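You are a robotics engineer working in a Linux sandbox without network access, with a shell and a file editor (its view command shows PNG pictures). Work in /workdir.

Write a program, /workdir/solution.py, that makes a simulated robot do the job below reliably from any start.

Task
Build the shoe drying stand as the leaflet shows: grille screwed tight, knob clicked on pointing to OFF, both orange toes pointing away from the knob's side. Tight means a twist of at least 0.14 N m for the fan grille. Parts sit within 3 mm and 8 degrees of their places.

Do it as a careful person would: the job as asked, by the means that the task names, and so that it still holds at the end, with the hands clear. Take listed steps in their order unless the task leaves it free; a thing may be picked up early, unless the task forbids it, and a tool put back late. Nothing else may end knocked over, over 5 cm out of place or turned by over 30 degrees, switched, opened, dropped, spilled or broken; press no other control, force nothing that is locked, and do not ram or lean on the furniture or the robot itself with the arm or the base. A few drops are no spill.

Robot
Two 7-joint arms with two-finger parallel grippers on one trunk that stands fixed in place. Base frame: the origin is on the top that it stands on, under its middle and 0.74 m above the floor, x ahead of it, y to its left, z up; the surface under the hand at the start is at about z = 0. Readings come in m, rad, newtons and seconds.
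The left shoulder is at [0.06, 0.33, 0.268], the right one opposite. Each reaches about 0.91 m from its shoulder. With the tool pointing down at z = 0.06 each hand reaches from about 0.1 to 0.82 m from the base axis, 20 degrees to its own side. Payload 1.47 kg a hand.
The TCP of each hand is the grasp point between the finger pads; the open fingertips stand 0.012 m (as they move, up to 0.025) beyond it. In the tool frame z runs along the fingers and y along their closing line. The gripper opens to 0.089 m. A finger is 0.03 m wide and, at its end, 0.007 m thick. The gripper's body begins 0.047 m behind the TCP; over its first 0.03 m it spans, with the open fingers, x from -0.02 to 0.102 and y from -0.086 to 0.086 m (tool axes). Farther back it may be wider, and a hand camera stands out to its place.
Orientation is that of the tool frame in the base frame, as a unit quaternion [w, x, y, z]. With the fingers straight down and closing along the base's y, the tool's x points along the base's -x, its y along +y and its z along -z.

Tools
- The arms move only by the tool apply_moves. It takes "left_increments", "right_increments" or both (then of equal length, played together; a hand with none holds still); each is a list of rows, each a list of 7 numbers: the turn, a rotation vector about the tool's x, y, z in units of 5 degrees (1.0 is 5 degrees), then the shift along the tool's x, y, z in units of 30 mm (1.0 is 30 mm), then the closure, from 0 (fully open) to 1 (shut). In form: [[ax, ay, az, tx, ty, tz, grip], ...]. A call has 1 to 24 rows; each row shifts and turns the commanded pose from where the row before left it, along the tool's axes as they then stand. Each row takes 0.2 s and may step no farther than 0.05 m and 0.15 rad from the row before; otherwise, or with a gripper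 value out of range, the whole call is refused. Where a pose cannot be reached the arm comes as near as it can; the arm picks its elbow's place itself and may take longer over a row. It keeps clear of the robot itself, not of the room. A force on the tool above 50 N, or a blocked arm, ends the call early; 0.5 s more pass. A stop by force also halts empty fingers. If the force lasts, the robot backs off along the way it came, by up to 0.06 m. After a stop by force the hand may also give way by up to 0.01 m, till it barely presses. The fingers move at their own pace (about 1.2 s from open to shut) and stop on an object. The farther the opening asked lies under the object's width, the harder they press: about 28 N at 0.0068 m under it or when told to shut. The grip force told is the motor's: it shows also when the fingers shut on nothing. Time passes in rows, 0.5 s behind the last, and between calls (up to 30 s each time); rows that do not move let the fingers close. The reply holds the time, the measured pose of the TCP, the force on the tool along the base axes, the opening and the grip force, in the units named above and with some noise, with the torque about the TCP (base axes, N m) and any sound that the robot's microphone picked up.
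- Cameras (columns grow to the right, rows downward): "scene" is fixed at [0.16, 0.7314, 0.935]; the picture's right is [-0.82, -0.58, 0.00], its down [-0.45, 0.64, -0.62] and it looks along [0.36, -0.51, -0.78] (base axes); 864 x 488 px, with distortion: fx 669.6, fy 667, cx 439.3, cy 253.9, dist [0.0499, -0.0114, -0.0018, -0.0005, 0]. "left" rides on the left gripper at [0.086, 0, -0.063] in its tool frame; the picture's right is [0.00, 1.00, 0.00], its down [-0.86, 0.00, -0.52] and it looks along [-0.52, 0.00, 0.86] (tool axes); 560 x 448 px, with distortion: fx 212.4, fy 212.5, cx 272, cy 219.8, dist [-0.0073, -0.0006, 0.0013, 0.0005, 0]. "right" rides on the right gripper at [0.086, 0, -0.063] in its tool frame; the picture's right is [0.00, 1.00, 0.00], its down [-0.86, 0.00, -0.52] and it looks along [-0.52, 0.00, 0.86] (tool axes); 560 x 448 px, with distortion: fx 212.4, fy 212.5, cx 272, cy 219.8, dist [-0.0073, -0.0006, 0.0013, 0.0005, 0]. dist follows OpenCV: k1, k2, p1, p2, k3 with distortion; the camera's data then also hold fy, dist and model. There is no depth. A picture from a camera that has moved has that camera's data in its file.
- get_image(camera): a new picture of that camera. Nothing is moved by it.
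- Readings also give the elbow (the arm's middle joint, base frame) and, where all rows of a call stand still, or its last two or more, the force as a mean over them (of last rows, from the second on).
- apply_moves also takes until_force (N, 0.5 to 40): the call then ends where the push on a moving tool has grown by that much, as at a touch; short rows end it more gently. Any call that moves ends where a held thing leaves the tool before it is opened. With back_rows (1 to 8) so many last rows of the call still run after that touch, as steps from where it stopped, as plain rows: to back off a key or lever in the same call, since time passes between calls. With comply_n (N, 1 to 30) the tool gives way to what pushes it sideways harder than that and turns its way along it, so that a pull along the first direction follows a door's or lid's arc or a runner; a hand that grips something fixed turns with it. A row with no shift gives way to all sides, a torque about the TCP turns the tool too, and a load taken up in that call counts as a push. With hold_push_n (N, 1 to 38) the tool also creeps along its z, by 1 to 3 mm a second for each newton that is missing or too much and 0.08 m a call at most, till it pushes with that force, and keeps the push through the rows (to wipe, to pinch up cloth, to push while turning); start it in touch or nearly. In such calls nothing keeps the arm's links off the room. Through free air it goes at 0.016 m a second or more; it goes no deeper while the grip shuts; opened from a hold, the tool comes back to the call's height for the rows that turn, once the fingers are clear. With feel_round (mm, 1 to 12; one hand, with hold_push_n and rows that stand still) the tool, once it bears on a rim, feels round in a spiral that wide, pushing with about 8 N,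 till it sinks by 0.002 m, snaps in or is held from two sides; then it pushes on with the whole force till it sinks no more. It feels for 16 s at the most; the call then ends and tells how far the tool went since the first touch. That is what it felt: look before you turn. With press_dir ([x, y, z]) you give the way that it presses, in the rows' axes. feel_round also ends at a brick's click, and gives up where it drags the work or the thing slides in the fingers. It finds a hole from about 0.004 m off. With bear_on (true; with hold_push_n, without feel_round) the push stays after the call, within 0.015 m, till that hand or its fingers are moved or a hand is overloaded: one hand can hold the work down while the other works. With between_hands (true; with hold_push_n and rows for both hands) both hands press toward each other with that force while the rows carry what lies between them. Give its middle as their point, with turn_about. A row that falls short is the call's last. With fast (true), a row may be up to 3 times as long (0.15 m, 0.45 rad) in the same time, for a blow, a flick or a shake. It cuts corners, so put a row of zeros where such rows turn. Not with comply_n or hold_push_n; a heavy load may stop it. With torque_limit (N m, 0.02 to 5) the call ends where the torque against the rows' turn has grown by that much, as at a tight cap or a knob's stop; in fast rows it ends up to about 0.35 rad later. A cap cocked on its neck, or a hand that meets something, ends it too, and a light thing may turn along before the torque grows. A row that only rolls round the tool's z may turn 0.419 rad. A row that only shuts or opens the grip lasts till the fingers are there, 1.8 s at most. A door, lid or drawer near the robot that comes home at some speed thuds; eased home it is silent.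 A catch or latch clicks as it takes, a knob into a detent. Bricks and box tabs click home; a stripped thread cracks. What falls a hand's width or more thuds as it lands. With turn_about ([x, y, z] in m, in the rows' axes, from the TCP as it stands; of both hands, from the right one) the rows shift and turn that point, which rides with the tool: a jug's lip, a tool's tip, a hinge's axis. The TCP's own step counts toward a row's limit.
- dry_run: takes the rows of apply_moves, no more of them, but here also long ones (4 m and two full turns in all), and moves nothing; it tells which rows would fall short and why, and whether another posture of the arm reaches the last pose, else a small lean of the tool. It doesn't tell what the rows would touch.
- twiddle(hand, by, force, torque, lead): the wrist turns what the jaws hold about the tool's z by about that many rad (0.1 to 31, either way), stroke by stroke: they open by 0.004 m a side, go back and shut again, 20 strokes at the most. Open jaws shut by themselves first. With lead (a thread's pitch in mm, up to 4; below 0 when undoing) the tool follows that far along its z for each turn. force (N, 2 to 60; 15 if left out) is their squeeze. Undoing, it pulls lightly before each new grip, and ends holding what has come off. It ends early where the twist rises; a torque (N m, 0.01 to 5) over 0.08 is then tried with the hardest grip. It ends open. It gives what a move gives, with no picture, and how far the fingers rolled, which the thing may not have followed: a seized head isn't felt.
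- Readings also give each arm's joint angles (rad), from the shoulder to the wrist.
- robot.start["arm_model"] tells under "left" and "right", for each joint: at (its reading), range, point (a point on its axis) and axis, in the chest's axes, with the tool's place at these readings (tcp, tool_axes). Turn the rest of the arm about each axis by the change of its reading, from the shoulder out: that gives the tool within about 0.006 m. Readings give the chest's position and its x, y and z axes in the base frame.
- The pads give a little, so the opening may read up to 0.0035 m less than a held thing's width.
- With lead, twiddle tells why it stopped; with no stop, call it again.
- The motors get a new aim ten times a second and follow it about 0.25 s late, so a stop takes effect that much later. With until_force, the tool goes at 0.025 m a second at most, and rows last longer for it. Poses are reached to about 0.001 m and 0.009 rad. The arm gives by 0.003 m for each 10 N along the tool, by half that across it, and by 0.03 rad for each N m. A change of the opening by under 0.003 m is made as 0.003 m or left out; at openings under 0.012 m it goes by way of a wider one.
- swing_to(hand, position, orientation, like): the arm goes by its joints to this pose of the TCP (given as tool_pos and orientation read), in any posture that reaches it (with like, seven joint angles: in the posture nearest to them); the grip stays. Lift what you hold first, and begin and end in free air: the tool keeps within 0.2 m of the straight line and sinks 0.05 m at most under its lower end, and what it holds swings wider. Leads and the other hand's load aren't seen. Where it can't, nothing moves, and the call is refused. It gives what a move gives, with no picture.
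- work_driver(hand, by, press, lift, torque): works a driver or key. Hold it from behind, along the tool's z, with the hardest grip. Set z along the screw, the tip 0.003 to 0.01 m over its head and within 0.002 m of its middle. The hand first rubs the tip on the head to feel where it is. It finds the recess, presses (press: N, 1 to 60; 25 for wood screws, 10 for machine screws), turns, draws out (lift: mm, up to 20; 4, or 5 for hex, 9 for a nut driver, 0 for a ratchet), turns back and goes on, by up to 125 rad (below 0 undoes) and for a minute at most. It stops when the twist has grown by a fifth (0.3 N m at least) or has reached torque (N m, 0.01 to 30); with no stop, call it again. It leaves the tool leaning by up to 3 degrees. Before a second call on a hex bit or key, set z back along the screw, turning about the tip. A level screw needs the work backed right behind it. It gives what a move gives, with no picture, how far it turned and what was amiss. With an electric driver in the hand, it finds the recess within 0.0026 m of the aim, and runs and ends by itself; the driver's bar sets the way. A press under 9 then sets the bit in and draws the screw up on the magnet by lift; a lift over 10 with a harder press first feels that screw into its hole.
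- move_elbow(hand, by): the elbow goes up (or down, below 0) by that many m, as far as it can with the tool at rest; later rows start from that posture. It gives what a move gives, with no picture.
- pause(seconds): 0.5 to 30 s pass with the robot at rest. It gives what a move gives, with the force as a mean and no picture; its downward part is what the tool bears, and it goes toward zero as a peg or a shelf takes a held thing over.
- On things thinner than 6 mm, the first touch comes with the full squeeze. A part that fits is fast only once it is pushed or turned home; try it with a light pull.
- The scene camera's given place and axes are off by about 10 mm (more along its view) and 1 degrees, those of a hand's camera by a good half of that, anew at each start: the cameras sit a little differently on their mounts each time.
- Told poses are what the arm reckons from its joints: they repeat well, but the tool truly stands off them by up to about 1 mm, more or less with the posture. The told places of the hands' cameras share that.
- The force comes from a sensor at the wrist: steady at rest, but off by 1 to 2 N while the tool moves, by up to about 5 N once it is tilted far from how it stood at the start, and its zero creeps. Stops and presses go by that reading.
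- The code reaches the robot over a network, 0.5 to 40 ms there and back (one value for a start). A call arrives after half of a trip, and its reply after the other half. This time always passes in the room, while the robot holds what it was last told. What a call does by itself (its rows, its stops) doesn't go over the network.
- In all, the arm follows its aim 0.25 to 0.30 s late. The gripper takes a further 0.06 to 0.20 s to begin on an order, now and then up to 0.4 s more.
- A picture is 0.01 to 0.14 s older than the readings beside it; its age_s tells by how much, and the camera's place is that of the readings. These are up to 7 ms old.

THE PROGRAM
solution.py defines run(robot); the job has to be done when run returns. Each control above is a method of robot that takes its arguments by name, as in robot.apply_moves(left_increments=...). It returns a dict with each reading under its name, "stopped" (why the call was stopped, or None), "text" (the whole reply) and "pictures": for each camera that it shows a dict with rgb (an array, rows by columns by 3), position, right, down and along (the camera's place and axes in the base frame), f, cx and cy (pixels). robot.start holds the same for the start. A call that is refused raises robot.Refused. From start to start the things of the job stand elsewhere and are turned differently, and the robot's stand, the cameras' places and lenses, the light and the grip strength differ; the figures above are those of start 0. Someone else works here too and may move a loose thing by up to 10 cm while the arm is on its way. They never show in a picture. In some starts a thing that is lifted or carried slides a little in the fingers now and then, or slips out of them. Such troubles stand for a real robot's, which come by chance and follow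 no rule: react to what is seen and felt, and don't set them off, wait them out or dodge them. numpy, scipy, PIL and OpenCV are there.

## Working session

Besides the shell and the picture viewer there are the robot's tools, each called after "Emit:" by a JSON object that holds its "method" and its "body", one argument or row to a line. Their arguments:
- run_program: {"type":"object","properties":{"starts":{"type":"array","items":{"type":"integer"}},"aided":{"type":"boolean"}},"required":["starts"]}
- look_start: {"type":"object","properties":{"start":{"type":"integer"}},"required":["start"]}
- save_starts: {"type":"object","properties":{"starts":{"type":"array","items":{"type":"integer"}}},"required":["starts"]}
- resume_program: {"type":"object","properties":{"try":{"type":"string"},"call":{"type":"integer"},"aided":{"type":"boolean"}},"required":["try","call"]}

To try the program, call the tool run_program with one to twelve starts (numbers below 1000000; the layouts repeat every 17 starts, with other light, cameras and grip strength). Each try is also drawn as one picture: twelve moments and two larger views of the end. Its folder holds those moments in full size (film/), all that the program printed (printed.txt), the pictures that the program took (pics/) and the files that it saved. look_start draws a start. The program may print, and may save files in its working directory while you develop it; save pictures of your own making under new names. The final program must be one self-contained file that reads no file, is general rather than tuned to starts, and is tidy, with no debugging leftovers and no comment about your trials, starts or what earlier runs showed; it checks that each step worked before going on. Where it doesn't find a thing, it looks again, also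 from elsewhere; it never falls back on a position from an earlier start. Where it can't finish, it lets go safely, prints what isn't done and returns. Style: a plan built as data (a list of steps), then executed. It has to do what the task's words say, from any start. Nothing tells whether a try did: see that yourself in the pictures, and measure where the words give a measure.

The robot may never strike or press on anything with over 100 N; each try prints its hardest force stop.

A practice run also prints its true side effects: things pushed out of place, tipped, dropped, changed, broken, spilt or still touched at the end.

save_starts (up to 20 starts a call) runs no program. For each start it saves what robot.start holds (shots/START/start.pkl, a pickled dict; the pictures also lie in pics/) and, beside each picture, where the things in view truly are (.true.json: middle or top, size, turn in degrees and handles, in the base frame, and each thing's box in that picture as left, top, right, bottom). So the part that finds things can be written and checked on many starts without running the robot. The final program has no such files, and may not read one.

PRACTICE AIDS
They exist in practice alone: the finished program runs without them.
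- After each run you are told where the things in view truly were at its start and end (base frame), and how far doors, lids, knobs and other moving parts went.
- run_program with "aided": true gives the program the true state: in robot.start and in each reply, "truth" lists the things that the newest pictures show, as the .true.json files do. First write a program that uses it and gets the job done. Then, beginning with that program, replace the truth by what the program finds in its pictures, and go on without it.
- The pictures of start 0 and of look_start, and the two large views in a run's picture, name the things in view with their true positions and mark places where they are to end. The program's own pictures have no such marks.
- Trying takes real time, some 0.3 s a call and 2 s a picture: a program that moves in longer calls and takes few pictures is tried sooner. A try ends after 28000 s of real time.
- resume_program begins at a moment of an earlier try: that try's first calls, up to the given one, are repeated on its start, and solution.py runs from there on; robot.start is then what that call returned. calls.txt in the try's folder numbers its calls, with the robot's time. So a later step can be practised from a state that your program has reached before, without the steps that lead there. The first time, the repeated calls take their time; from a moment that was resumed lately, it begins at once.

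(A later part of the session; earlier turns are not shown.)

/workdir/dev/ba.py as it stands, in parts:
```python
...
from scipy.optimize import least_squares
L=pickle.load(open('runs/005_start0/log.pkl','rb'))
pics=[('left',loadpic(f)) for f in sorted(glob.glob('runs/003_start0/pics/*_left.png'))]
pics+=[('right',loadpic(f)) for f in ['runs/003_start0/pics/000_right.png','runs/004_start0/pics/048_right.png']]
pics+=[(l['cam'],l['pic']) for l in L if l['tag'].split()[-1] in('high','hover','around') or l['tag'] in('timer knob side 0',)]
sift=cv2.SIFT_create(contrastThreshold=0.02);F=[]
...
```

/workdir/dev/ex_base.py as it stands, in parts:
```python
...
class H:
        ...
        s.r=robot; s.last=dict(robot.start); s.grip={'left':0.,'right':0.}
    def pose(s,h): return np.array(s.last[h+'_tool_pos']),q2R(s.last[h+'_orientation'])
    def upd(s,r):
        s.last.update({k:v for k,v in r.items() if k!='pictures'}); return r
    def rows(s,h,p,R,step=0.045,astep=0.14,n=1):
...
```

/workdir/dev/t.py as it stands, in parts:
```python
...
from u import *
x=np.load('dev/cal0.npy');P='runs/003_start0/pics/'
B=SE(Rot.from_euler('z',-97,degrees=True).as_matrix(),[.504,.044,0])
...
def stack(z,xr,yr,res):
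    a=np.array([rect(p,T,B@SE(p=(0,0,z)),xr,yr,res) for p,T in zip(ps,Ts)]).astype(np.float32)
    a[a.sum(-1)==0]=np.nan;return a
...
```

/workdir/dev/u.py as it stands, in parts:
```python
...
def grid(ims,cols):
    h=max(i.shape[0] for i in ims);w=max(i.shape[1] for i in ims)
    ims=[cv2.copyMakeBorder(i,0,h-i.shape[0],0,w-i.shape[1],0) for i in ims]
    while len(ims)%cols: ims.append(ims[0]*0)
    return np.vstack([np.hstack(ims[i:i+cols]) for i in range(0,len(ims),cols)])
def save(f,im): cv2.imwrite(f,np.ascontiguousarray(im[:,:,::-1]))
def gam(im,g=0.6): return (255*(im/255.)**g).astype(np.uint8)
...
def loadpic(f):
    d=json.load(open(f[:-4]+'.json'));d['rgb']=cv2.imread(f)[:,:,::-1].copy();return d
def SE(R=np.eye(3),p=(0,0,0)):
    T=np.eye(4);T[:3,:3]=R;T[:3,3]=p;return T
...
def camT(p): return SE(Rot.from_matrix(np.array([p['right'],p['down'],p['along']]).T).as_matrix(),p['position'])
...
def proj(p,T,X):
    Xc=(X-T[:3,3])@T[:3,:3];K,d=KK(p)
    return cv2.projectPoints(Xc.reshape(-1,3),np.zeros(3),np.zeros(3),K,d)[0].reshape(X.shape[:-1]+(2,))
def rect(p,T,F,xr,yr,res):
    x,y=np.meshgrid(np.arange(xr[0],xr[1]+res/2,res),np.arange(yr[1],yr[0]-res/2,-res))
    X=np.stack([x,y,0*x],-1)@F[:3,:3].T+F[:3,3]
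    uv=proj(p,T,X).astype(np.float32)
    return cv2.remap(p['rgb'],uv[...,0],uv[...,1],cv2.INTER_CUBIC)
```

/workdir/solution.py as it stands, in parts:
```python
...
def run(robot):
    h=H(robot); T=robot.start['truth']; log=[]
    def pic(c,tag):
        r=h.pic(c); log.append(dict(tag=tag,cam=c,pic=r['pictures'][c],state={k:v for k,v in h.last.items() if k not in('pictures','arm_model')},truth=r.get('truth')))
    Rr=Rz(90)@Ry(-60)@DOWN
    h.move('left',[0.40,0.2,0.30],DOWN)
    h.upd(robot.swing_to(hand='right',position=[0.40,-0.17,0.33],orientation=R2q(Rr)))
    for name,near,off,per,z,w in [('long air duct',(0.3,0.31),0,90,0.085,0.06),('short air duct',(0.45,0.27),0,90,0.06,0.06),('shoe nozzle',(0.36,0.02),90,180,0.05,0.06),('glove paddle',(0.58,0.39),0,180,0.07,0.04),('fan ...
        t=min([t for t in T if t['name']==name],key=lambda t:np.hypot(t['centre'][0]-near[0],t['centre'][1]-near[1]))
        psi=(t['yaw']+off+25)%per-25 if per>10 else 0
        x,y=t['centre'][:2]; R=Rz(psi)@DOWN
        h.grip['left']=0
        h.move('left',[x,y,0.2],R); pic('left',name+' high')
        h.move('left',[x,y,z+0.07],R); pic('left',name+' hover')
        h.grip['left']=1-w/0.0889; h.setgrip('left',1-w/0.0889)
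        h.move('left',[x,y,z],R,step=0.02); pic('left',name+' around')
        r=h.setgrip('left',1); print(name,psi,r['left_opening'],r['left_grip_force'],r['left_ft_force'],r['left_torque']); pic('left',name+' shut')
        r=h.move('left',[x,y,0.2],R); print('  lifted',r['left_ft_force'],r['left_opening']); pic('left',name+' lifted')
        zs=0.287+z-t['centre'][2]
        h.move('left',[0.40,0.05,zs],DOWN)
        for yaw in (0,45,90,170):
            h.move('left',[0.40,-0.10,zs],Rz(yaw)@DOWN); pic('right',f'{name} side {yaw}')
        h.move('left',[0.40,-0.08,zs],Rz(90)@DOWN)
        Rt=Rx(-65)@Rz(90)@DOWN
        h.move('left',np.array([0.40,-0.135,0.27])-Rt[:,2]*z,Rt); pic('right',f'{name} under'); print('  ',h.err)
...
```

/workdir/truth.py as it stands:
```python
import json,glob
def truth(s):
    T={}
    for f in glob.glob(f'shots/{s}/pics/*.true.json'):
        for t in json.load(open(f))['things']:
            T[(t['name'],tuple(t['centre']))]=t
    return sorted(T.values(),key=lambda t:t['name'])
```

View /workdir/pics/m.jpg

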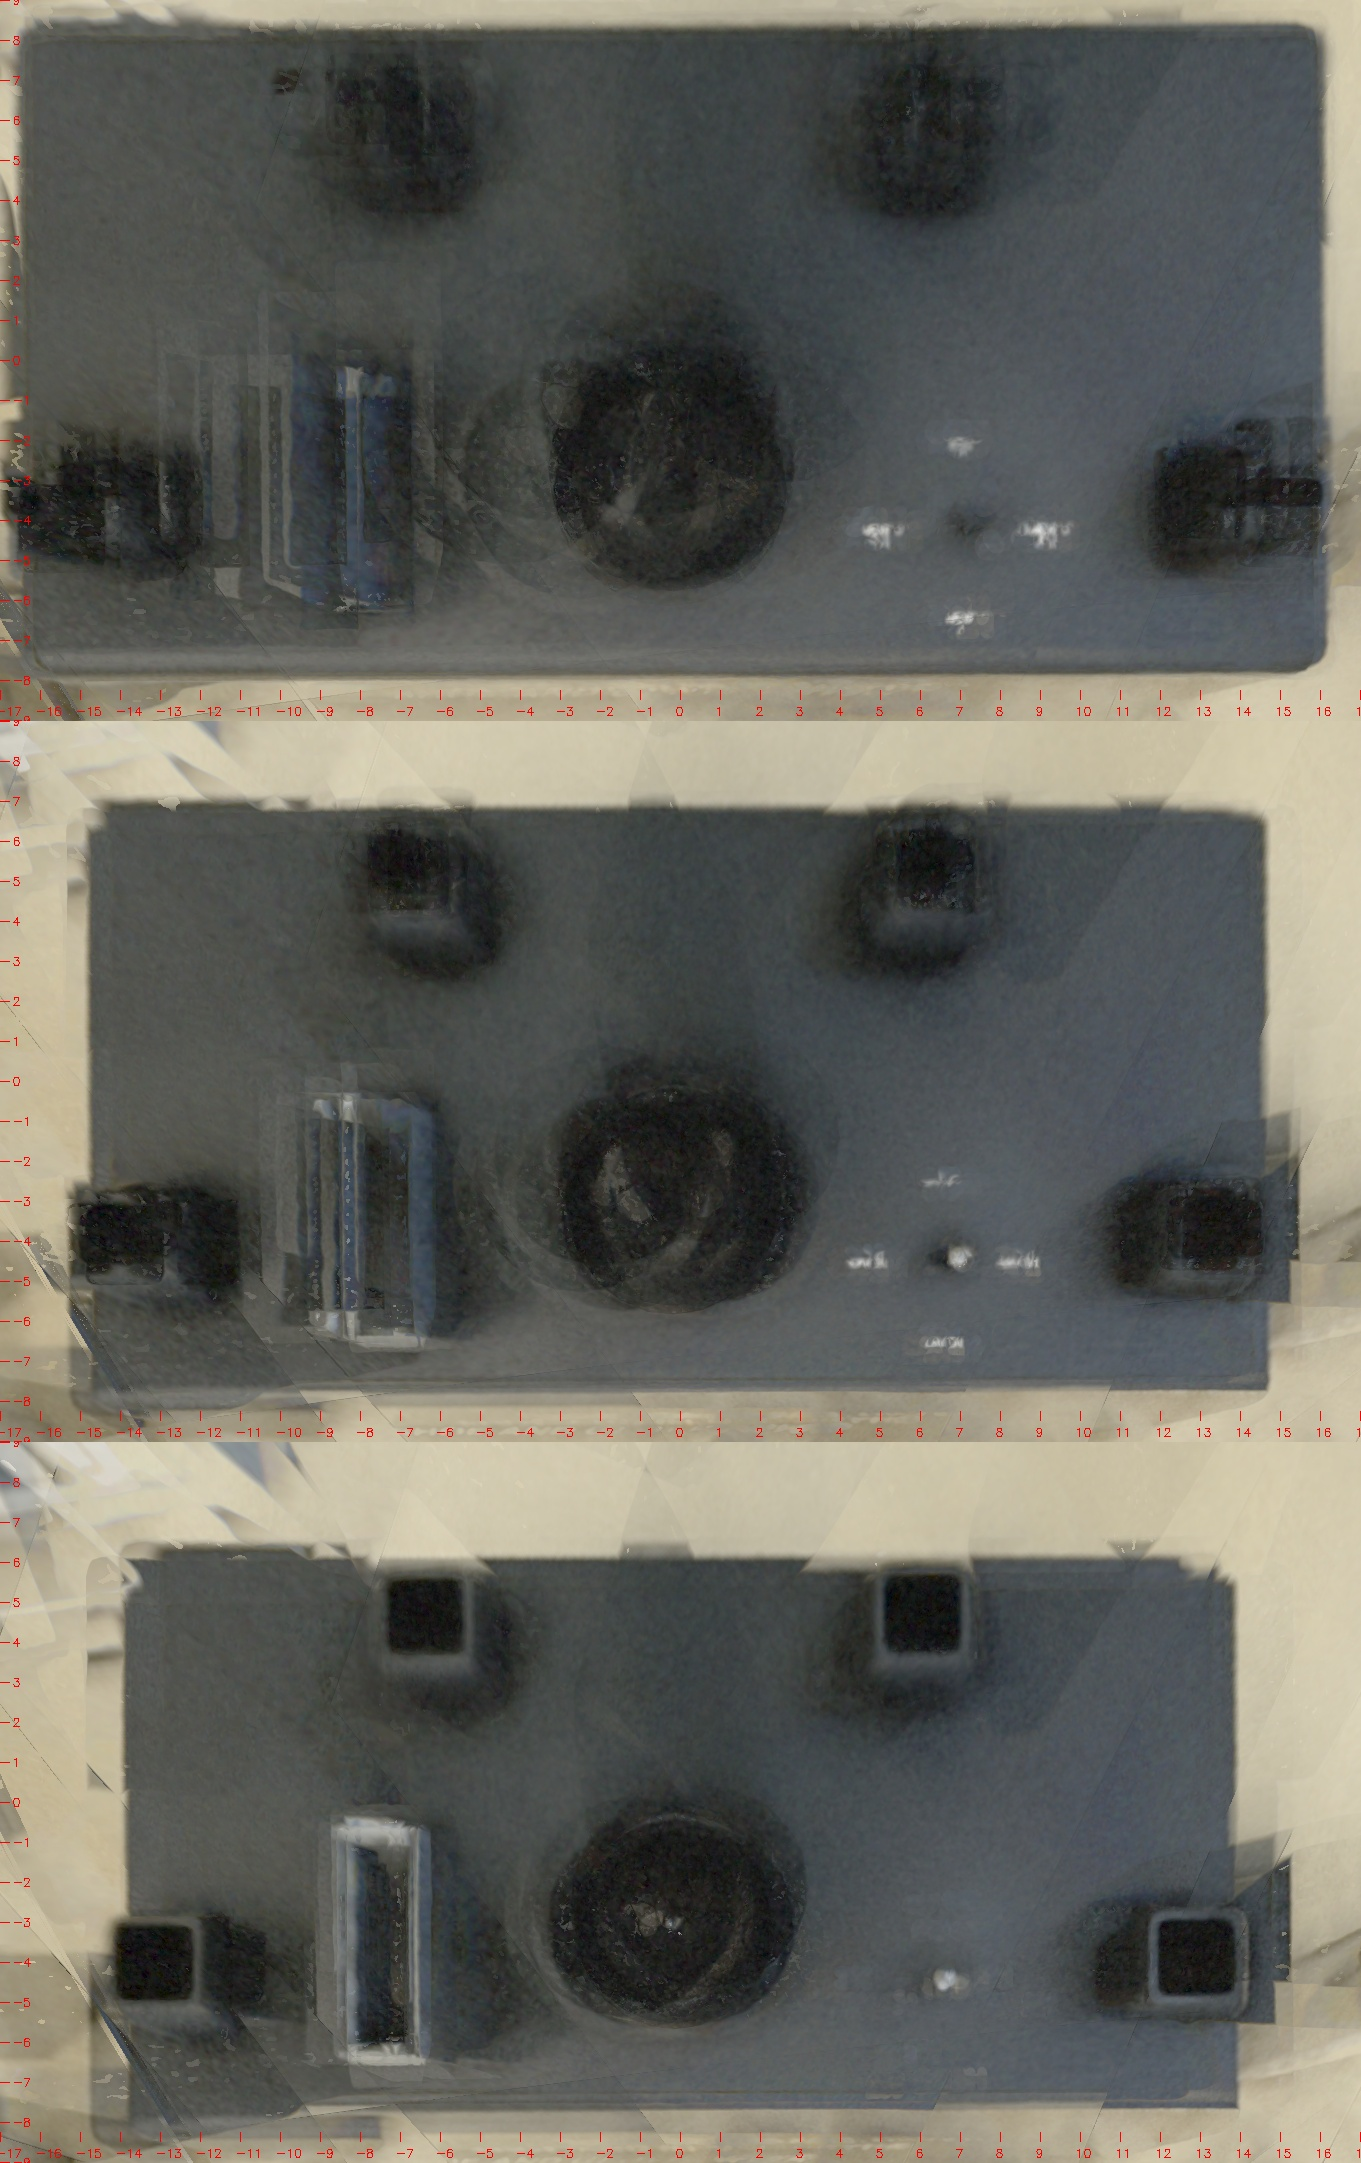

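```bash
mkdir -p /workdir/src; cd /workdir; cat > src/a_geometry.py <<'E'
import itertools
from dataclasses import dataclass, field

import cv2
import numpy as np
from scipy import ndimage
from scipy.spatial import ConvexHull
from scipy.spatial.transform import Rotation

MM = 0.001
HANDS = ("left", "right")


# ---------------------------------------------------------------- geometry

def frame(rotation=np.eye(3), place=(0, 0, 0)):
    pose = np.eye(4)
    pose[:3, :3], pose[:3, 3] = rotation, place
    return pose


def shift(x=0.0, y=0.0, z=0.0):
    return frame(place=(x, y, z))


def turn(axis, degrees):
    i = "xyz".index(axis)
    j, k = (i + 1) % 3, (i + 2) % 3
    pose = np.eye(4)
    pose[j, j] = pose[k, k] = np.cos(np.radians(degrees))
    pose[k, j] = np.sin(np.radians(degrees))
    pose[j, k] = -pose[k, j]
    return pose


def inverse(pose):
    return frame(pose[:3, :3].T, -pose[:3, :3].T @ pose[:3, 3])


def apply(pose, points):
    return np.asarray(points) @ pose[:3, :3].T + pose[:3, 3]


def from_step(step):
    """The pose made of a shift and a rotation vector (six numbers)."""
    return frame(cv2.Rodrigues(np.array(step[3:], float))[0], step[:3])


def to_step(pose):
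    return np.r_[pose[:3, 3], Rotation.from_matrix(pose[:3, :3]).as_rotvec()]


def gap(a, b):
    """Distance (m) and angle (degrees) between two poses."""
    step = to_step(inverse(a) @ b)
    return np.linalg.norm(step[:3]), np.degrees(np.linalg.norm(step[3:]))


def blend(a, b, share):
    return a @ from_step(to_step(inverse(a) @ b) * share)


def heading(pose):
    return np.degrees(np.arctan2(pose[1, 0], pose[0, 0]))


def wrap(degrees, period=360):
    return (degrees + period / 2) % period - period / 2


def unit(vectors):
    return vectors / (np.linalg.norm(vectors, axis=-1, keepdims=True) + 1e-12)


def dot(a, b):
    return np.einsum("...i,...i->...", a, b)


def outline(half_x, half_y, radius, z, at=(0, 0), steps=4):
    """A level rectangle with round corners, counterclockwise."""
    points = []
    for corner, (sx, sy) in enumerate([(1, 1), (-1, 1), (-1, -1), (1, -1)]):
        for angle in (corner + np.linspace(0, 1, steps)) * np.pi / 2:
            points.append((at[0] + sx * (half_x - radius) + radius * np.cos(angle),
                           at[1] + sy * (half_y - radius) + radius * np.sin(angle), z))
    return np.array(points)


def circle(radius, z, at=(0, 0), steps=32):
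    angle = np.arange(steps) * 2 * np.pi / steps
    return np.c_[at[0] + radius * np.cos(angle), at[1] + radius * np.sin(angle), np.full(steps, z)]


def prism(half_x, half_y, radius, bottom, top, bevel, at=(0, 0)):
    """A block with round upright edges and a bevel round its top."""
    return np.vstack([outline(half_x, half_y, radius, bottom, at),
                      outline(half_x, half_y, radius, top - bevel, at),
                      outline(half_x - bevel, half_y - bevel, max(radius - bevel, radius / 4), top, at)])


def drum(radius, bottom, top, at=(0, 0), steps=32):
    return np.vstack([circle(radius, bottom, at, steps), circle(radius, top, at, steps)])


def block(xs, ys, zs):
    return np.array(list(itertools.product(xs, ys, zs)), float)


def slab(profile, half, bevel, axis):
    """A convex counterclockwise profile (across, up), drawn out along x or y, with bevelled rims."""
    profile = np.array(profile, float)
    along = unit(np.roll(profile, -1, 0) - profile)
    inward = np.c_[-along[:, 1], along[:, 0]]
    before = np.roll(inward, 1, 0)
    inner = profile + bevel * (inward + before) / (1 + dot(inward, before))[:, None]
    layers = [(inner, -half), (profile, bevel - half), (profile, half - bevel), (inner, half)]
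    points = np.vstack([np.c_[np.full(len(rim), offset), rim] for rim, offset in layers])
    return points if axis == "x" else points[:, [1, 0, 2]]


class Shape:
    """A union of convex solids with marks on it, given in mm.

    A mark is a flat loop of points with the dark side on its left, seen from outside,
    and a sign: 1 if the loop is dark within, -1 if it is light within.
    """

    def __init__(self, solids, marks=()):
        self.solids = [np.asarray(solid, float) * MM for solid in solids]
        loops = [np.asarray(loop, float) * MM for loop, _ in marks]
        self.points = np.vstack(self.solids + loops)
        self.middles = np.array([(solid.min(0) + solid.max(0)) / 2 for solid in self.solids])
        self.radii = np.array([np.linalg.norm(solid - middle, axis=1).max()
                               for solid, middle in zip(self.solids, self.middles)])
        self.planes, edges, first = [], [], 0
        for number, solid in enumerate(self.solids):
            hull = ConvexHull(solid)
            self.planes.append(np.unique(hull.equations.round(6) + 0.0, axis=0))
            for face, corner in np.ndindex(hull.neighbors.shape):
                other = hull.neighbors[face, corner]
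                one, two = hull.equations[face, :3], hull.equations[other, :3]
                if face < other and one @ two < 1 - 1e-9:
                    ends = np.delete(hull.simplices[face], corner) + first
                    edges.append((ends, one, two, unit(one + two), number))
            first += len(solid)
        for loop, (_, sign) in zip(loops, marks):
            following = np.roll(loop, -1, 0)
            normal = unit(np.cross(loop, following).sum(0))
            for i, along in enumerate(unit(following - loop)):
                ends = np.array([i, (i + 1) % len(loop)]) + first
                edges.append((ends, normal, -normal, sign * np.cross(along, normal), -1))
            first += len(loop)
        self.ends, self.face, self.other_face, self.outward, self.owner = map(np.array, zip(*edges))

    def distance(self, points, reach):
        """A lower bound on the distance of points from the shape, good up to the given reach."""
        result = np.full(len(points), np.inf)
        for planes, middle, radius in zip(self.planes, self.middles, self.radii):
            near = np.linalg.norm(points - middle, axis=1) < radius + reach
            if near.any():
                result[near] = np.minimum(result[near], (points[near] @ planes[:, :3].T + planes[:, 3]).max(1))
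        return result

    def hits(self, eye, rays, swell=0.0):
        """Where each ray from the eye enters each solid, in lengths of the ray (inf for a miss)."""
        result = np.full((len(self.solids), len(rays)), np.inf)
        directions = unit(rays)
        for number, (planes, middle, radius) in enumerate(zip(self.planes, self.middles, self.radii)):
            ahead = np.maximum(directions @ (middle - eye), 0)
            near = (middle - eye) @ (middle - eye) - ahead ** 2 < (radius + swell) ** 2
            if near.any():
                rate = rays[near] @ planes[:, :3].T + 1e-12
                at = (swell - planes[:, :3] @ eye - planes[:, 3]) / rate
                enter = np.where(rate < 0, at, 0).max(1)
                leave = np.where(rate > 0, at, np.inf).min(1)
                result[number, near] = np.where(enter < leave, enter, np.inf)
        return result
E
cat > dev/models.py <<'E'
# parametrised models for the offline measuring
PAR=dict(
 base=dict(hx=160,hy=80,r=5,deck=52,bev=1.5,rx=62,ry=46,fx=130,fy=-40,sp=13.5,spz=68,hole=10,hy0=-30,ho=27,hi=23,hz=78,sx=-74,sy=-34,sox=9.5,soy=28.5,six=6.5,siy=25.5,sz=72,kx=68,ky=-44,kr=3,kz=64,pr=2,pz=74),
 long=dict(h=17,r=4,body=80,top=96,sp=13.5,sr=4,bev=1.5,hole=10,hr=2,bb=0.7),
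 short=dict(h=17,r=4,body=55,top=71,sp=13.5,sr=4,bev=1.5,hole=10,hr=2,bb=0.7),
 nozzle=dict(h=17,r=4,c=26,y1=17,z1=26,y2=46,z2=46,y3=44,z3=58,y4=-8,z4=57,y5=-17,z5=44,bev=1.5,sx=11,s0=4,ds=8,sw=1.3,sz0=57.3,sz1=57.8),
 paddle=dict(h=17,r=4,c=26,t=8,x1=16,x2=25.5,z2=50,x3=19,z3=72,x4=8,top=80,bev=1.5),
 filter=dict(hx=6,hy=25,top=46,r=1,bev=0.6,wy=20,w0=15,w1=37),
 knob=dict(r=14,top=18,w=1,y0=3,y1=13),
 grille=dict(r=30,top=22,r1=26.5,r2=22.5,r3=20.5,r4=17,r5=15,r6=11.5),
 fan=dict(r=21,d=2,b=14,hub=7,top=34,bore=2.7,br=20.5))
def build(k,p):
    g=type('P',(),p)
    if k=='base':
        sp=[(g.rx,g.ry),(-g.rx,g.ry),(g.fx,g.fy),(-g.fx,g.fy)]
        return ([prism(g.hx,g.hy,g.r,0,g.deck,g.bev)]+[prism(g.sp,g.sp,4,g.deck,g.spz,1.5,a) for a in sp]+[drum(g.ho,g.deck,g.hz,(0,g.hy0)),block([g.sx-g.sox,g.sx+g.sox],[g.sy-g.soy,g.sy+g.soy],[g.deck,g.sz])],
          [(outline(g.hole,g.hole,2,g.spz+.05,a),1) for a in sp]+[(circle(g.hi,g.hz+.05,(0,g.hy0)),1),(outline(g.sox,g.soy,.3,g.sz+.05,(g.sx,g.sy),2),-1),(outline(g.six,g.siy,.3,g.sz+.05,(g.sx,g.sy),2),1),(circle(g.kr,g.kz,(g.kx,g.ky),12),-1),(circle(g.pr,g.pz,(0,g.hy0),12),-1)])
    if k in('long','short'):
        return [prism(g.h,g.h,g.r,0,g.body,g.bb),prism(g.sp,g.sp,g.sr,g.body,g.top,g.bev)],[(outline(g.hole,g.hole,g.hr,g.top+.05),1)]
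    if k=='nozzle':
        ms=[]
        for i in range(4):
            o=outline(g.sx,g.sw,.2,0,(0,g.s0+i*g.ds),2);o[:,2]=g.sz0+(g.sz1-g.sz0)*(o[:,1]-4)/24;ms.append((o,1))
        return [prism(g.h,g.h,g.r,0,g.c,.7),slab([(-g.h,g.c),(g.y1,g.c),(g.y2,g.z2),(g.y3,g.z3),(g.y4,g.z4),(g.y5,g.z5)],g.h,g.bev,'x')],ms
    if k=='paddle':
        return [prism(g.h,g.h,g.r,0,g.c,.7),slab([(-g.x1,g.c),(g.x1,g.c),(g.x2,g.z2),(g.x3,g.z3),(g.x4,g.top),(-g.x4,g.top),(-g.x3,g.z3),(-g.x2,g.z2)],g.t,g.bev,'y')],[]
    if k=='filter':
        w=np.array([(g.hx+.1,-g.wy,g.w0),(g.hx+.1,g.wy,g.w0),(g.hx+.1,g.wy,g.w1),(g.hx+.1,-g.wy,g.w1)])
        return [prism(g.hx,g.hy,g.r,0,g.top,g.bev)],[(w,1),(w*[-1,-1,1],1)]
    if k=='knob':
        return [drum(g.r,0,g.top)],[(outline(g.w,(g.y1-g.y0)/2,.1,g.top+.1,(0,(g.y0+g.y1)/2),2),-1)]
    if k=='grille':
        return [drum(g.r,0,g.top)],[(circle(r,g.top+.05),s) for r,s in zip((g.r1,g.r2,g.r3,g.r4,g.r5,g.r6),(1,-1,1,-1,1,-1))]
    if k=='fan':
        return [drum(g.r,0,g.d),drum(g.br,g.d,g.b),drum(g.hub,g.b,g.top)],[(circle(g.bore,g.top+.05,steps=12),1)]
def gripper(w):
    "solids in mm, tool frame; w opening in mm"
    tip=12+np.sqrt(55**2-(w/2-9)**2)-42
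    out=[block([-20,20],[-56,56],[-47,-150]),block([-38,38],[-45,45],[-110,-150])]
    for s in(1,-1):
        y=w/2
        out+=[block([-15,15],[s*y,s*(y+7)],[tip,tip-10]),block([-16,16],[s*y,s*(y+13)],[tip-7,tip-42]),
          np.vstack([block([-12,12],[s*(y+1),s*(y+18)],[tip-38]),block([-12,12],[s*(y+26)],[tip-50]),block([-12,12],[s*10,s*(y+42)],[tip-70,tip-78])])]
    return out
E
cat > dev/dims.py <<'E'
import sys;sys.path.insert(0,'dev')
import u,pickle,glob,json,os
exec(open('src/a_geometry.py').read());exec(open('dev/models.py').read())
if os.path.exists('dev/par.json'):
    for k,v in json.load(open('dev/par.json')).items(): PAR[k].update({a:b for a,b in v.items() if a in PAR[k]})
L=pickle.load(open('runs/005_start0/log.pkl','rb'));cal=np.load('dev/cal0.npy')[:12]
d0=pickle.load(open('shots/0/start.pkl','rb'))
def toolT(s,h): q=s[h+'_orientation'];return frame(Rotation.from_quat([*q[1:],q[0]]).as_matrix(),s[h+'_tool_pos'])
MOUNT={h:inverse(toolT(d0,h))@u.camT(d0['pictures'][h]) for h in HANDS}
NAME={'drying stand base':'base','long air duct':'long','short air duct':'short','shoe nozzle':'nozzle','glove paddle':'paddle','odor filter':'filter','timer knob':'knob','fan grille':'grille','fan wheel':'fan'}
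def tpose(t):
    k=NAME[t['name']];return shift(*t['centre'][:2])@turn('z',t['yaw'])@shift(0,-0.0145 if k=='nozzle' else 0)
def project(p,X):
    x,y=X[...,0]/X[...,2],X[...,1]/X[...,2];k1,k2,p1,p2,k3=p['dist'];r=x*x+y*y;s=1+r*(k1+r*k2)
    return np.stack([p['cx']+p['f']*(x*s+2*p1*x*y+p2*(r+2*x*x)),p['cy']+p['fy']*(y*s+2*p2*x*y+p1*(r+2*y*y))],-1)
def samples(S,T,p,C,occ,sp=2.):
    M=inverse(C)@T;eye=inverse(M)[:3,3];a,b=S.points[S.ends[:,0]],S.points[S.ends[:,1]];ra,rb=unit(a-eye),unit(b-eye)
    f1,f2=dot(S.face,ra),dot(S.other_face,ra);on=np.where(S.owner<0,f1<-0.3,f1*f2<0);e=np.flatnonzero(on)
    cum=np.r_[0,np.cumsum(np.linalg.norm(ra-rb,axis=1)[e]*p['f'])];s=np.arange(sp/2,cum[-1],sp);k=np.searchsorted(cum,s)-1;w=((s-cum[k])/np.diff(cum)[k])[:,None];e=e[k]
    X=a[e]*(1-w)+b[e]*w;Xc=apply(M,X);uv=project(p,Xc);t=unit(project(p,apply(M,X+unit(b[e]-a[e])*1e-4))-uv);n=np.c_[t[:,1],-t[:,0]];n*=np.sign(dot(n,project(p,apply(M,X+S.outward[e]*1e-4))-uv))[:,None]
    ok=(Xc[:,2]>0.03)&(uv>8).all(1)&(uv<[552,440]).all(1)&(np.linalg.norm(Xc[:,:2],axis=1)<1.8*Xc[:,2])
    own=S.owner[e];h=S.hits(eye,X+S.outward[e]*0.0006*(own>=0)[:,None]-eye);h[own[own>=0],np.flatnonzero(own>=0)]=np.inf
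    ok&=np.where(own<0,h.min(0)>0.995,np.isinf(h.min(0)))|((own<0)&(X[:,2]>0.07)&(len(S.solids)>5)&(np.delete(h,5,0).min(0)>0.995) if len(S.solids)>5 else False)
    for So,To in occ:
        N=inverse(To)@T;ok&=So.hits(apply(N,eye),(X-eye)@N[:3,:3].T,0.0015).min(0)>1
    return e[ok],w[ok],uv[ok],n[ok],own[ok]<0
def measure(p,uv,n,mark,R):
    if 'img' not in p:
        f=p['rgb'].astype(np.float32);p['img']=cv2.GaussianBlur(np.dstack([f.mean(2),f[...,0]-f[...,1],(f[...,0]+f[...,1])/2-f[...,2]]),(0,0),0.6)
    s=np.arange(-R-1,R+1.01,0.25);t=np.c_[-n[:,1],n[:,0]];P=0
    for o in(-1,0,1):
        q=(uv[:,None]+n[:,None]*s[:,None]+t[:,None]*o).astype(np.float32);P=P+cv2.remap(p['img'],q[...,0],q[...,1],cv2.INTER_CUBIC)/3
    G=(P[:,6:]-P[:,:-6])/1.5;g=np.where(mark[:,None],np.maximum(G[...,0],0),np.linalg.norm(G,axis=2));s=s[3:-3]
    pk=(g[:,1:-1]>g[:,:-2])&(g[:,1:-1]>=g[:,2:]);sc=pk*g[:,1:-1]*np.exp(-.5*(s[1:-1]/(R*.6))**2);i=sc.argmax(1)+1;r=np.arange(len(i))
    d=s[i]+.25*.5*(g[r,i-1]-g[r,i+1])/np.minimum(g[r,i-1]-2*g[r,i]+g[r,i+1],-1e-6);st=g[r,i]*(sc.max(1)>0)
    return np.where(st>0,d,0),np.clip((st-1.5)/8,0,1)
# views: (hand,pic,[(kind,poseid)],occluders)
poses={};views=[]
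from truth import truth
T0=truth(0)
def table(tr,skip=None):
    out=[]
    for t in tr:
        if t['name'] not in NAME or t['centre'][2]>0.06: continue
        key=(NAME[t['name']],*t['centre'][:2]);poses.setdefault(key,[tpose(t),[0,1,5]]);out.append(key)
    return out
for f in sorted(glob.glob('runs/003_start0/pics/*_left.png')): views.append(('left',u.loadpic(f),table(T0),[('left',88.9,None)]))
views.append(('right',d0['pictures']['right'],table(T0),[('right',88.9,None)]))
for l in L:
    h=l['cam'];w=l['state']['left_opening']*1000;tag=l['tag'].split()[-1]
    if h=='left' and tag in('high','hover','around','shut'):
        views.append((h,l['pic'],table(l['truth']),[('left',w,None)]))
    if tag=='shut':
        Tt=toolT(l['state'],'left');k=min(views[-1][2],key=lambda k:np.hypot(k[1]-Tt[0,3],k[2]-Tt[1,3]));G=inverse(Tt)@poses[k][0];kind=k[0]
        key=(kind,'shut');poses[key]=[poses[k][0].copy(),[0,1,5]];views[-1][2][views[-1][2].index(k)]=key
    if h=='right' and tag!='under':
        Tt=toolT(l['state'],'left');key=(kind,l['tag']);poses[key]=[Tt@G,[0,1,2,3,4,5]];views.append((h,l['pic'],[key],[('right',88.9,None),('left',w,Tt)]))
pose0={k:v[0].copy() for k,v in poses.items()}
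FIX={'base':['hx','hy','sp','ho','hz'],'long':['h','top'],'short':['h','top'],'nozzle':['h'],'paddle':['h','t','top'],'filter':['hx','hy','top'],'knob':['r','top'],'grille':['r','top'],'fan':['top','r','hub']}
if __name__=='__main__':
  for it,R in enumerate(eval(sys.argv[1])):
    S={k:Shape(*build(k,PAR[k])) for k in PAR};idx={};n=12
    for k,v in poses.items(): idx[k]=n;n+=6
    dP={}
    for k in PAR:
        for a in PAR[k]:
            if a in FIX[k] or R>3.5: continue
            so,ma=build(k,{**PAR[k],a:PAR[k][a]+0.01});dP[k,a]=(n,(np.vstack(so+[m[0] for m in ma])*MM-S[k].points)*100);n+=1
    H=np.zeros((n,n));g=np.zeros(n);allr=[];ims=[]
    for h,p,keys,grip in views:
        hi=HANDS.index(h);C=u.camT(p)@from_step(cal[6*hi:6*hi+6]);go=[(Shape(gripper(w)),u.camT(p)@inverse(MOUNT[h]) if T is None else T) for _,w,T in grip]
        vis=cv2.resize(u.gam(p['rgb'],.7),None,fx=3,fy=3,interpolation=cv2.INTER_CUBIC)
        for key in keys:
            k=key[0];T=poses[key][0]
            if np.linalg.norm(T[:3,3]-C[:3,3])>0.45: continue
            e,w,uv,nn,mark=samples(S[k],T,p,C,go+[(S[o[0]],poses[o][0]) for o in keys if o!=key])
            if len(e)<8: continue
            d,wt=measure(p,uv,nn,mark,R);wt=wt/(1+(d/(R/4))**2);allr+=list(d[wt>.1])
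            if k=='fan': wt=wt*np.where(S[k].owner[e]==1,.2,1)
            for q,dd,n1,w1 in zip(uv,d,nn,wt): cv2.circle(vis,tuple(int(v) for v in(q*3+1.5)),1,(255,0,0) if w1<.1 else (0,255,0),-1)
            ip=lambda P:P[S[k].ends[e,0]]*(1-w)+P[S[k].ends[e,1]]*w
            X=ip(S[k].points);f=lambda C,T,X:dot(nn,project(p,apply(inverse(C)@T,X))-uv);cols=[];J=[]
            for i in range(6):
                D=from_step(np.eye(6)[i]*1e-5);J.append(f(C@D,T,X)*1e5);cols.append(6*hi+i)
                if i in poses[key][1]: J.append(f(C,T@D,X)*1e5);cols.append(idx[key]+i)
            for (kk,a),(c,dp) in dP.items():
                if kk==k: J.append(f(C,T,X+ip(dp)*.01)*100);cols.append(c)
            J=np.array(J).T;H[np.ix_(cols,cols)]+=J.T@(J*wt[:,None]);g[cols]+=J.T@(wt*d)
        ims.append((vis,keys,C,p))
    H[np.arange(12),np.arange(12)]+=1e4
    for k,i in idx.items():
        pr=np.array([1/0.001**2]*3+[1/0.015**2]*3)*(1 if len(poses[k][1])==6 else .3);H[np.arange(i,i+6),np.arange(i,i+6)]+=pr;g[i:i+6]-=pr*to_step(inverse(pose0[k])@poses[k][0])
    for c,_ in dP.values(): H[c,c]+=2
    x=np.linalg.solve(H,g)
    for hi in(0,1): cal[6*hi:6*hi+6]=to_step(from_step(cal[6*hi:6*hi+6])@from_step(x[6*hi:6*hi+6]))
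    for k,i in idx.items(): poses[k][0]=poses[k][0]@from_step(x[i:i+6])
    for (k,a),(c,_) in dP.items(): PAR[k][a]=round(PAR[k][a]+x[c],2)
    for k in PAR:
        for a in('bev','bb','r','sr','hr'):
            if a in PAR[k]: PAR[k][a]=max(PAR[k][a],.2)
    print(R,len(allr),np.median(np.abs(allr)).round(3),(cal*1000).round(1))
  for k in PAR: print(k,' '.join(f'{a}={b:.1f}' for a,b in PAR[k].items()))
  for k in poses:
    if len(k)==3: print(k[0],(to_step(inverse(pose0[k])@poses[k][0])[[0,1,5]]*[1000,1000,57.3]).round(1),end='; ')
  json.dump(PAR,open('dev/par.json','w'));pickle.dump((ims,poses),open('/tmp/ims.pkl','wb'))
E
PYTHONPATH=. python3 dev/dims.py "[6,4,4,3,3,3,2.5,2,2,2,2]"
```

```text
Traceback (most recent call last):
  File "/workdir/dev/dims.py", line 2, in <module>
    import u,pickle,glob,json,os
  File "/workdir/dev/u.py", line 1, in <module>
    import numpy as np,cv2,pickle,json,glob
ModuleNotFoundError: No module named 'cv2'
```

```bash
cd /workdir; mv truth.py dev/; python3 dev/dims.py "[6,4,4,3,3,3,2.5,2,2,2,2]"
cat > dev/showfit.py <<'E'
import sys;sys.path.insert(0,'dev')
from u import *
ims,poses=pickle.load(open('/tmp/ims.pkl','rb'))
out=[]
for kind in sys.argv[1:]:
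    c=[]
    for vis,keys,C,p in ims:
        for k in keys:
            if k[0]==kind:
                X=poses[k][0]@[0,0,.03,1];d=np.linalg.norm(X[:3]-C[:3,3]);uv=proj(p,C,X[None,:3])[0]*3
                if 200<uv[0]<1480 and 200<uv[1]<1000: c.append((d,vis[int(uv[1])-200:int(uv[1])+200,int(uv[0])-165:int(uv[0])+165]))
    c.sort(key=lambda a:a[0]);c=[a[1] for a in c[:12]];c=c[:1]+c[2:7] if len(c)>6 else c;out+=c+[c[0]*0]*(6-len(c))
save('pics/m.jpg',grid(out,6))
E
python3 dev/showfit.py long nozzle paddle fan
```

```text
6 31399 1.186 [ 3.4  2.1 -5.6 -3.4 -0.6  3.4 -5.4 -0.8 -4.3 -8.  -3.1  2.7]
4 30538 0.761 [ 3.5  2.1 -5.7 -3.6 -0.4  3.6 -5.6 -0.7 -4.8 -8.1 -3.3  3.5]
4 30705 0.702 [ 3.5  2.1 -5.7 -3.7 -0.4  3.7 -5.7 -0.7 -5.1 -8.4 -3.7  3.7]
3 28935 0.591 [ 3.3  2.2 -5.6 -3.2  0.1  3.7 -5.7 -0.6 -4.7 -7.5 -3.8  4. ]
3 30376 0.461 [ 3.2  2.3 -5.5 -2.8  0.3  3.6 -5.7 -0.5 -4.6 -7.1 -4.2  4.5]
3 30995 0.425 [ 3.2  2.3 -5.5 -2.6  0.3  3.6 -5.7 -0.5 -4.6 -6.6 -4.3  4.8]
2.5 30521 0.386 [ 3.2  2.3 -5.5 -2.5  0.4  3.6 -5.7 -0.5 -4.6 -6.4 -4.4  4.9]
2 29452 0.348 [ 3.1  2.3 -5.5 -2.4  0.4  3.6 -5.7 -0.5 -4.5 -6.3 -4.4  5. ]
2 29519 0.343 [ 3.1  2.3 -5.5 -2.3  0.4  3.6 -5.7 -0.5 -4.5 -6.2 -4.4  5.3]
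2 29585 0.341 [ 3.1  2.3 -5.5 -2.2  0.4  3.7 -5.7 -0.5 -4.5 -6.1 -4.4  5.2]
2 29571 0.339 [ 3.1  2.3 -5.5 -2.1  0.4  3.7 -5.7 -0.5 -4.5 -6.2 -4.5  5.2]
base hx=160.0 hy=80.0 r=6.9 deck=51.6 bev=4.1 rx=62.0 ry=45.8 fx=130.1 fy=-40.5 sp=13.5 spz=68.0 hole=9.6 hy0=-32.4 ho=27.0 hi=23.2 hz=78.0 sx=-71.8 sy=-36.7 sox=9.9 soy=28.6 six=7.6 siy=26.3 sz=72.7 kx=69.8 ky=-45.6 kr=2.7 kz=63.7 pr=2.5 pz=74.4
long h=17.0 r=5.6 body=79.9 top=96.0 sp=13.4 sr=3.9 bev=3.1 hole=9.5 hr=3.2 bb=0.6
short h=17.0 r=5.1 body=55.8 top=71.0 sp=13.3 sr=2.7 bev=2.7 hole=9.5 hr=3.0 bb=1.0
nozzle h=17.0 r=5.6 c=26.4 y1=16.6 z1=26.0 y2=45.5 z2=46.5 y3=43.5 z3=58.2 y4=-6.1 z4=57.8 y5=-16.2 z5=45.1 bev=1.9 sx=11.0 s0=5.5 ds=8.0 sw=1.5 sz0=58.2 sz1=58.1
paddle h=17.0 r=5.7 c=23.6 t=8.0 x1=15.7 x2=25.3 z2=50.5 x3=17.7 z3=73.5 x4=9.0 top=80.0 bev=2.4
filter hx=6.0 hy=25.0 top=46.0 r=1.1 bev=1.6 wy=20.4 w0=13.6 w1=32.3
knob r=14.0 top=18.0 w=1.3 y0=2.9 y1=12.1
grille r=30.0 top=22.0 r1=26.7 r2=23.4 r3=20.5 r4=17.4 r5=14.5 r6=11.4
fan r=21.0 d=1.4 b=13.6 hub=7.0 top=34.0 bore=2.8 br=20.2
base [-1.4  1.   0.3]; grille [-0.4  1.2  0.3]; fan [-1.3  0.1  0.2]; paddle [ 0.4 -1.4  0.5]; paddle [-1.6  1.5 -0.2]; long [0.3 0.2 0.1]; long [ 1.5 -0.1 -0.5]; long [-0.2 -1.3 -0.6]; long [ 2.3 -1.2  0.4]; filter [ 0.9 -0.3  0.6]; nozzle [-0.5 -0.7 -0.3]; nozzle [-0.7  1.1  0.7]; short [ 0.9 -0.3  0.5]; short [-0.9  0.3  1.1]; knob [ 0.2 -0.3 -0.3]; long [ 0.2  0.5 -0.8]; short [0. 0. 0.]; short [1.4 0.6 0.2]; nozzle [ 1.5 -0.  -0.9]; paddle [ 1.4 -0.2  0.1]; fan [0. 0. 0.]; filter [0. 0. 0.]; grille [0.1 1.8 0.5]; 
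```

View /workdir/pics/m.jpg

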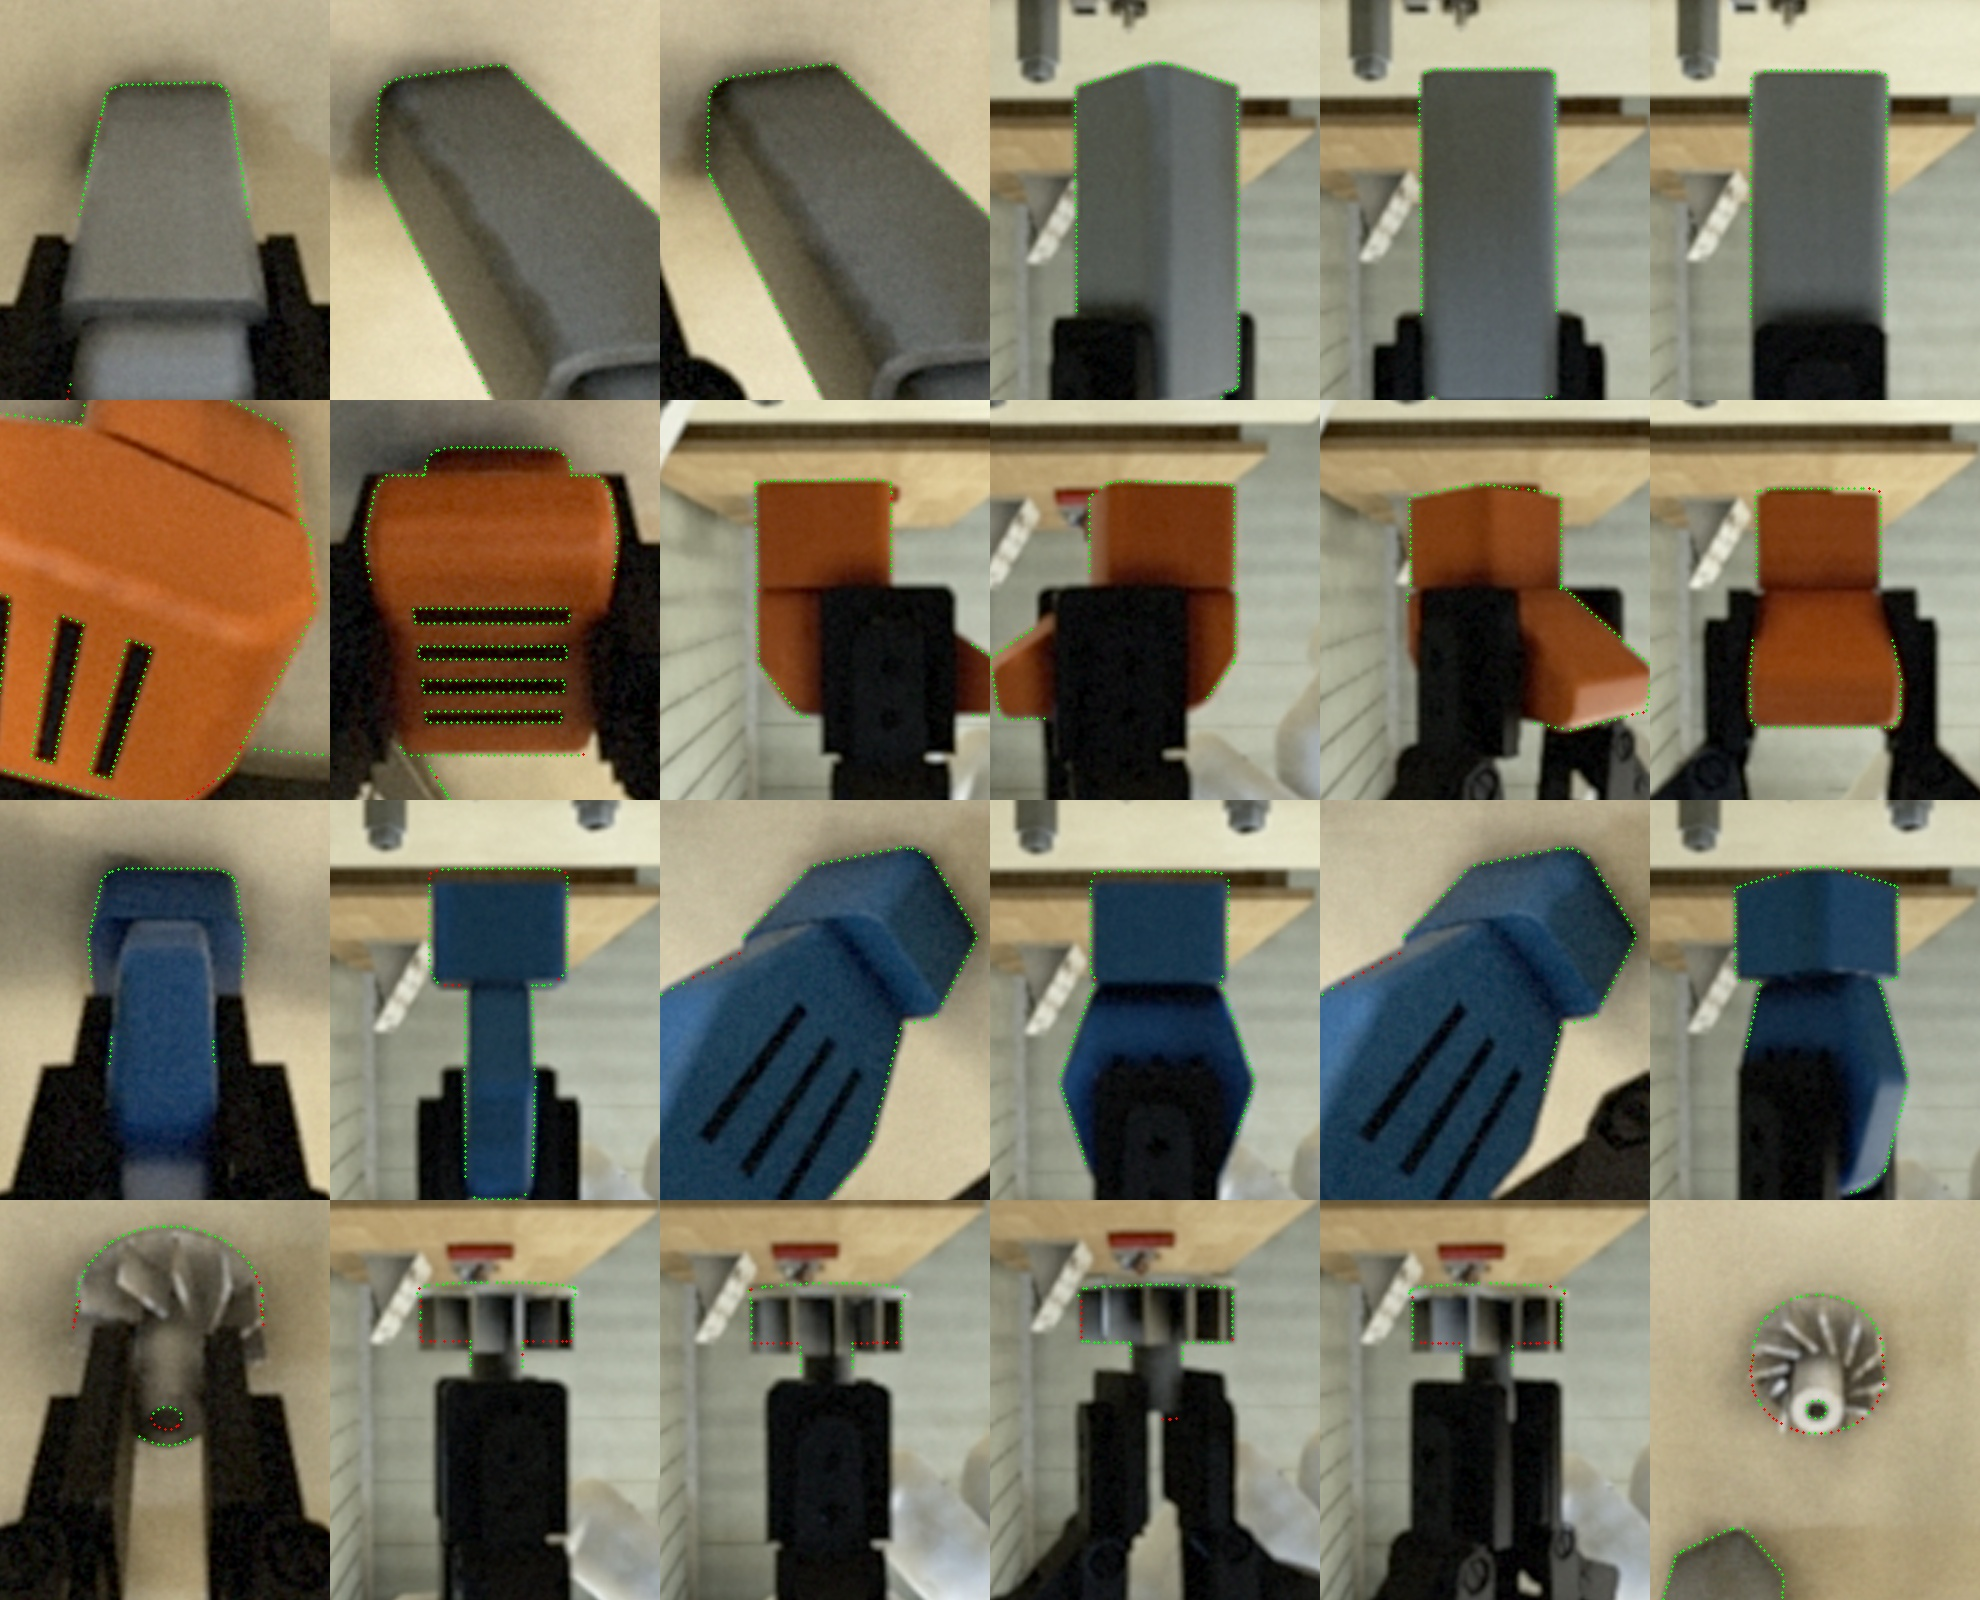

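```bash
cd /workdir; cat > dev/t.py <<'E'
import sys;sys.path.insert(0,'dev')
from u import *
ims,poses=pickle.load(open('/tmp/ims.pkl','rb'))
a=cv2.resize(ims[11][0][0:900,0:1680],None,fx=.8,fy=.8,interpolation=cv2.INTER_AREA)
# paddle face
best=None
for vis,keys,C,p in ims:
    for k in keys:
        if k[0]=='paddle' and len(k)==3:
            T=poses[k][0];e=np.linalg.inv(T)@C[:,3]-[0,0,.05,0];uv=proj(p,C,(T@[0,0,.05,1])[None,:3])[0]
            s=abs(e[1])/np.linalg.norm(e[:3])**3
            if 60<uv[0]<500 and 60<uv[1]<260 and (best is None or s>best[0]): best=(s,T,np.sign(e[1]),C,p)
s,T,sg,C,p=best
F=T@SE(np.array([[1,0,0],[0,0,1],[0,-1,0]]).T,(0,sg*.008,0));b=gam(rect(p,C,F,(-.03,.03),(0,.09),.000125),.6)
for t in range(10): b[min(t*80,720),::4]=(255,0,0)
for t in range(7): b[::4,t*80]=(255,0,0)
# leaflet
Lf=SE(Rot.from_euler('z',-88,degrees=True).as_matrix(),(.745,.439,0))@SE(Rot.from_euler('x',np.degrees(np.arctan2(.265,.193)),degrees=True).as_matrix(),(0,-.0965,0))
c=[]
for i in (0,1,12,13,19):
    vis,keys,C,p=ims[i];im=rect(p,C,Lf,(-.23,.23),(-.02,.35),.001)
    im[[22,350],::3]=(255,0,0);im[::3,[20,440]]=(255,0,0);c.append(im)
save('pics/m.jpg',grid([np.hstack([a,b[:720]]),np.hstack(c[:4])],1)[:1100])
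E
python3 dev/t.py
```

```text
(no output)
```

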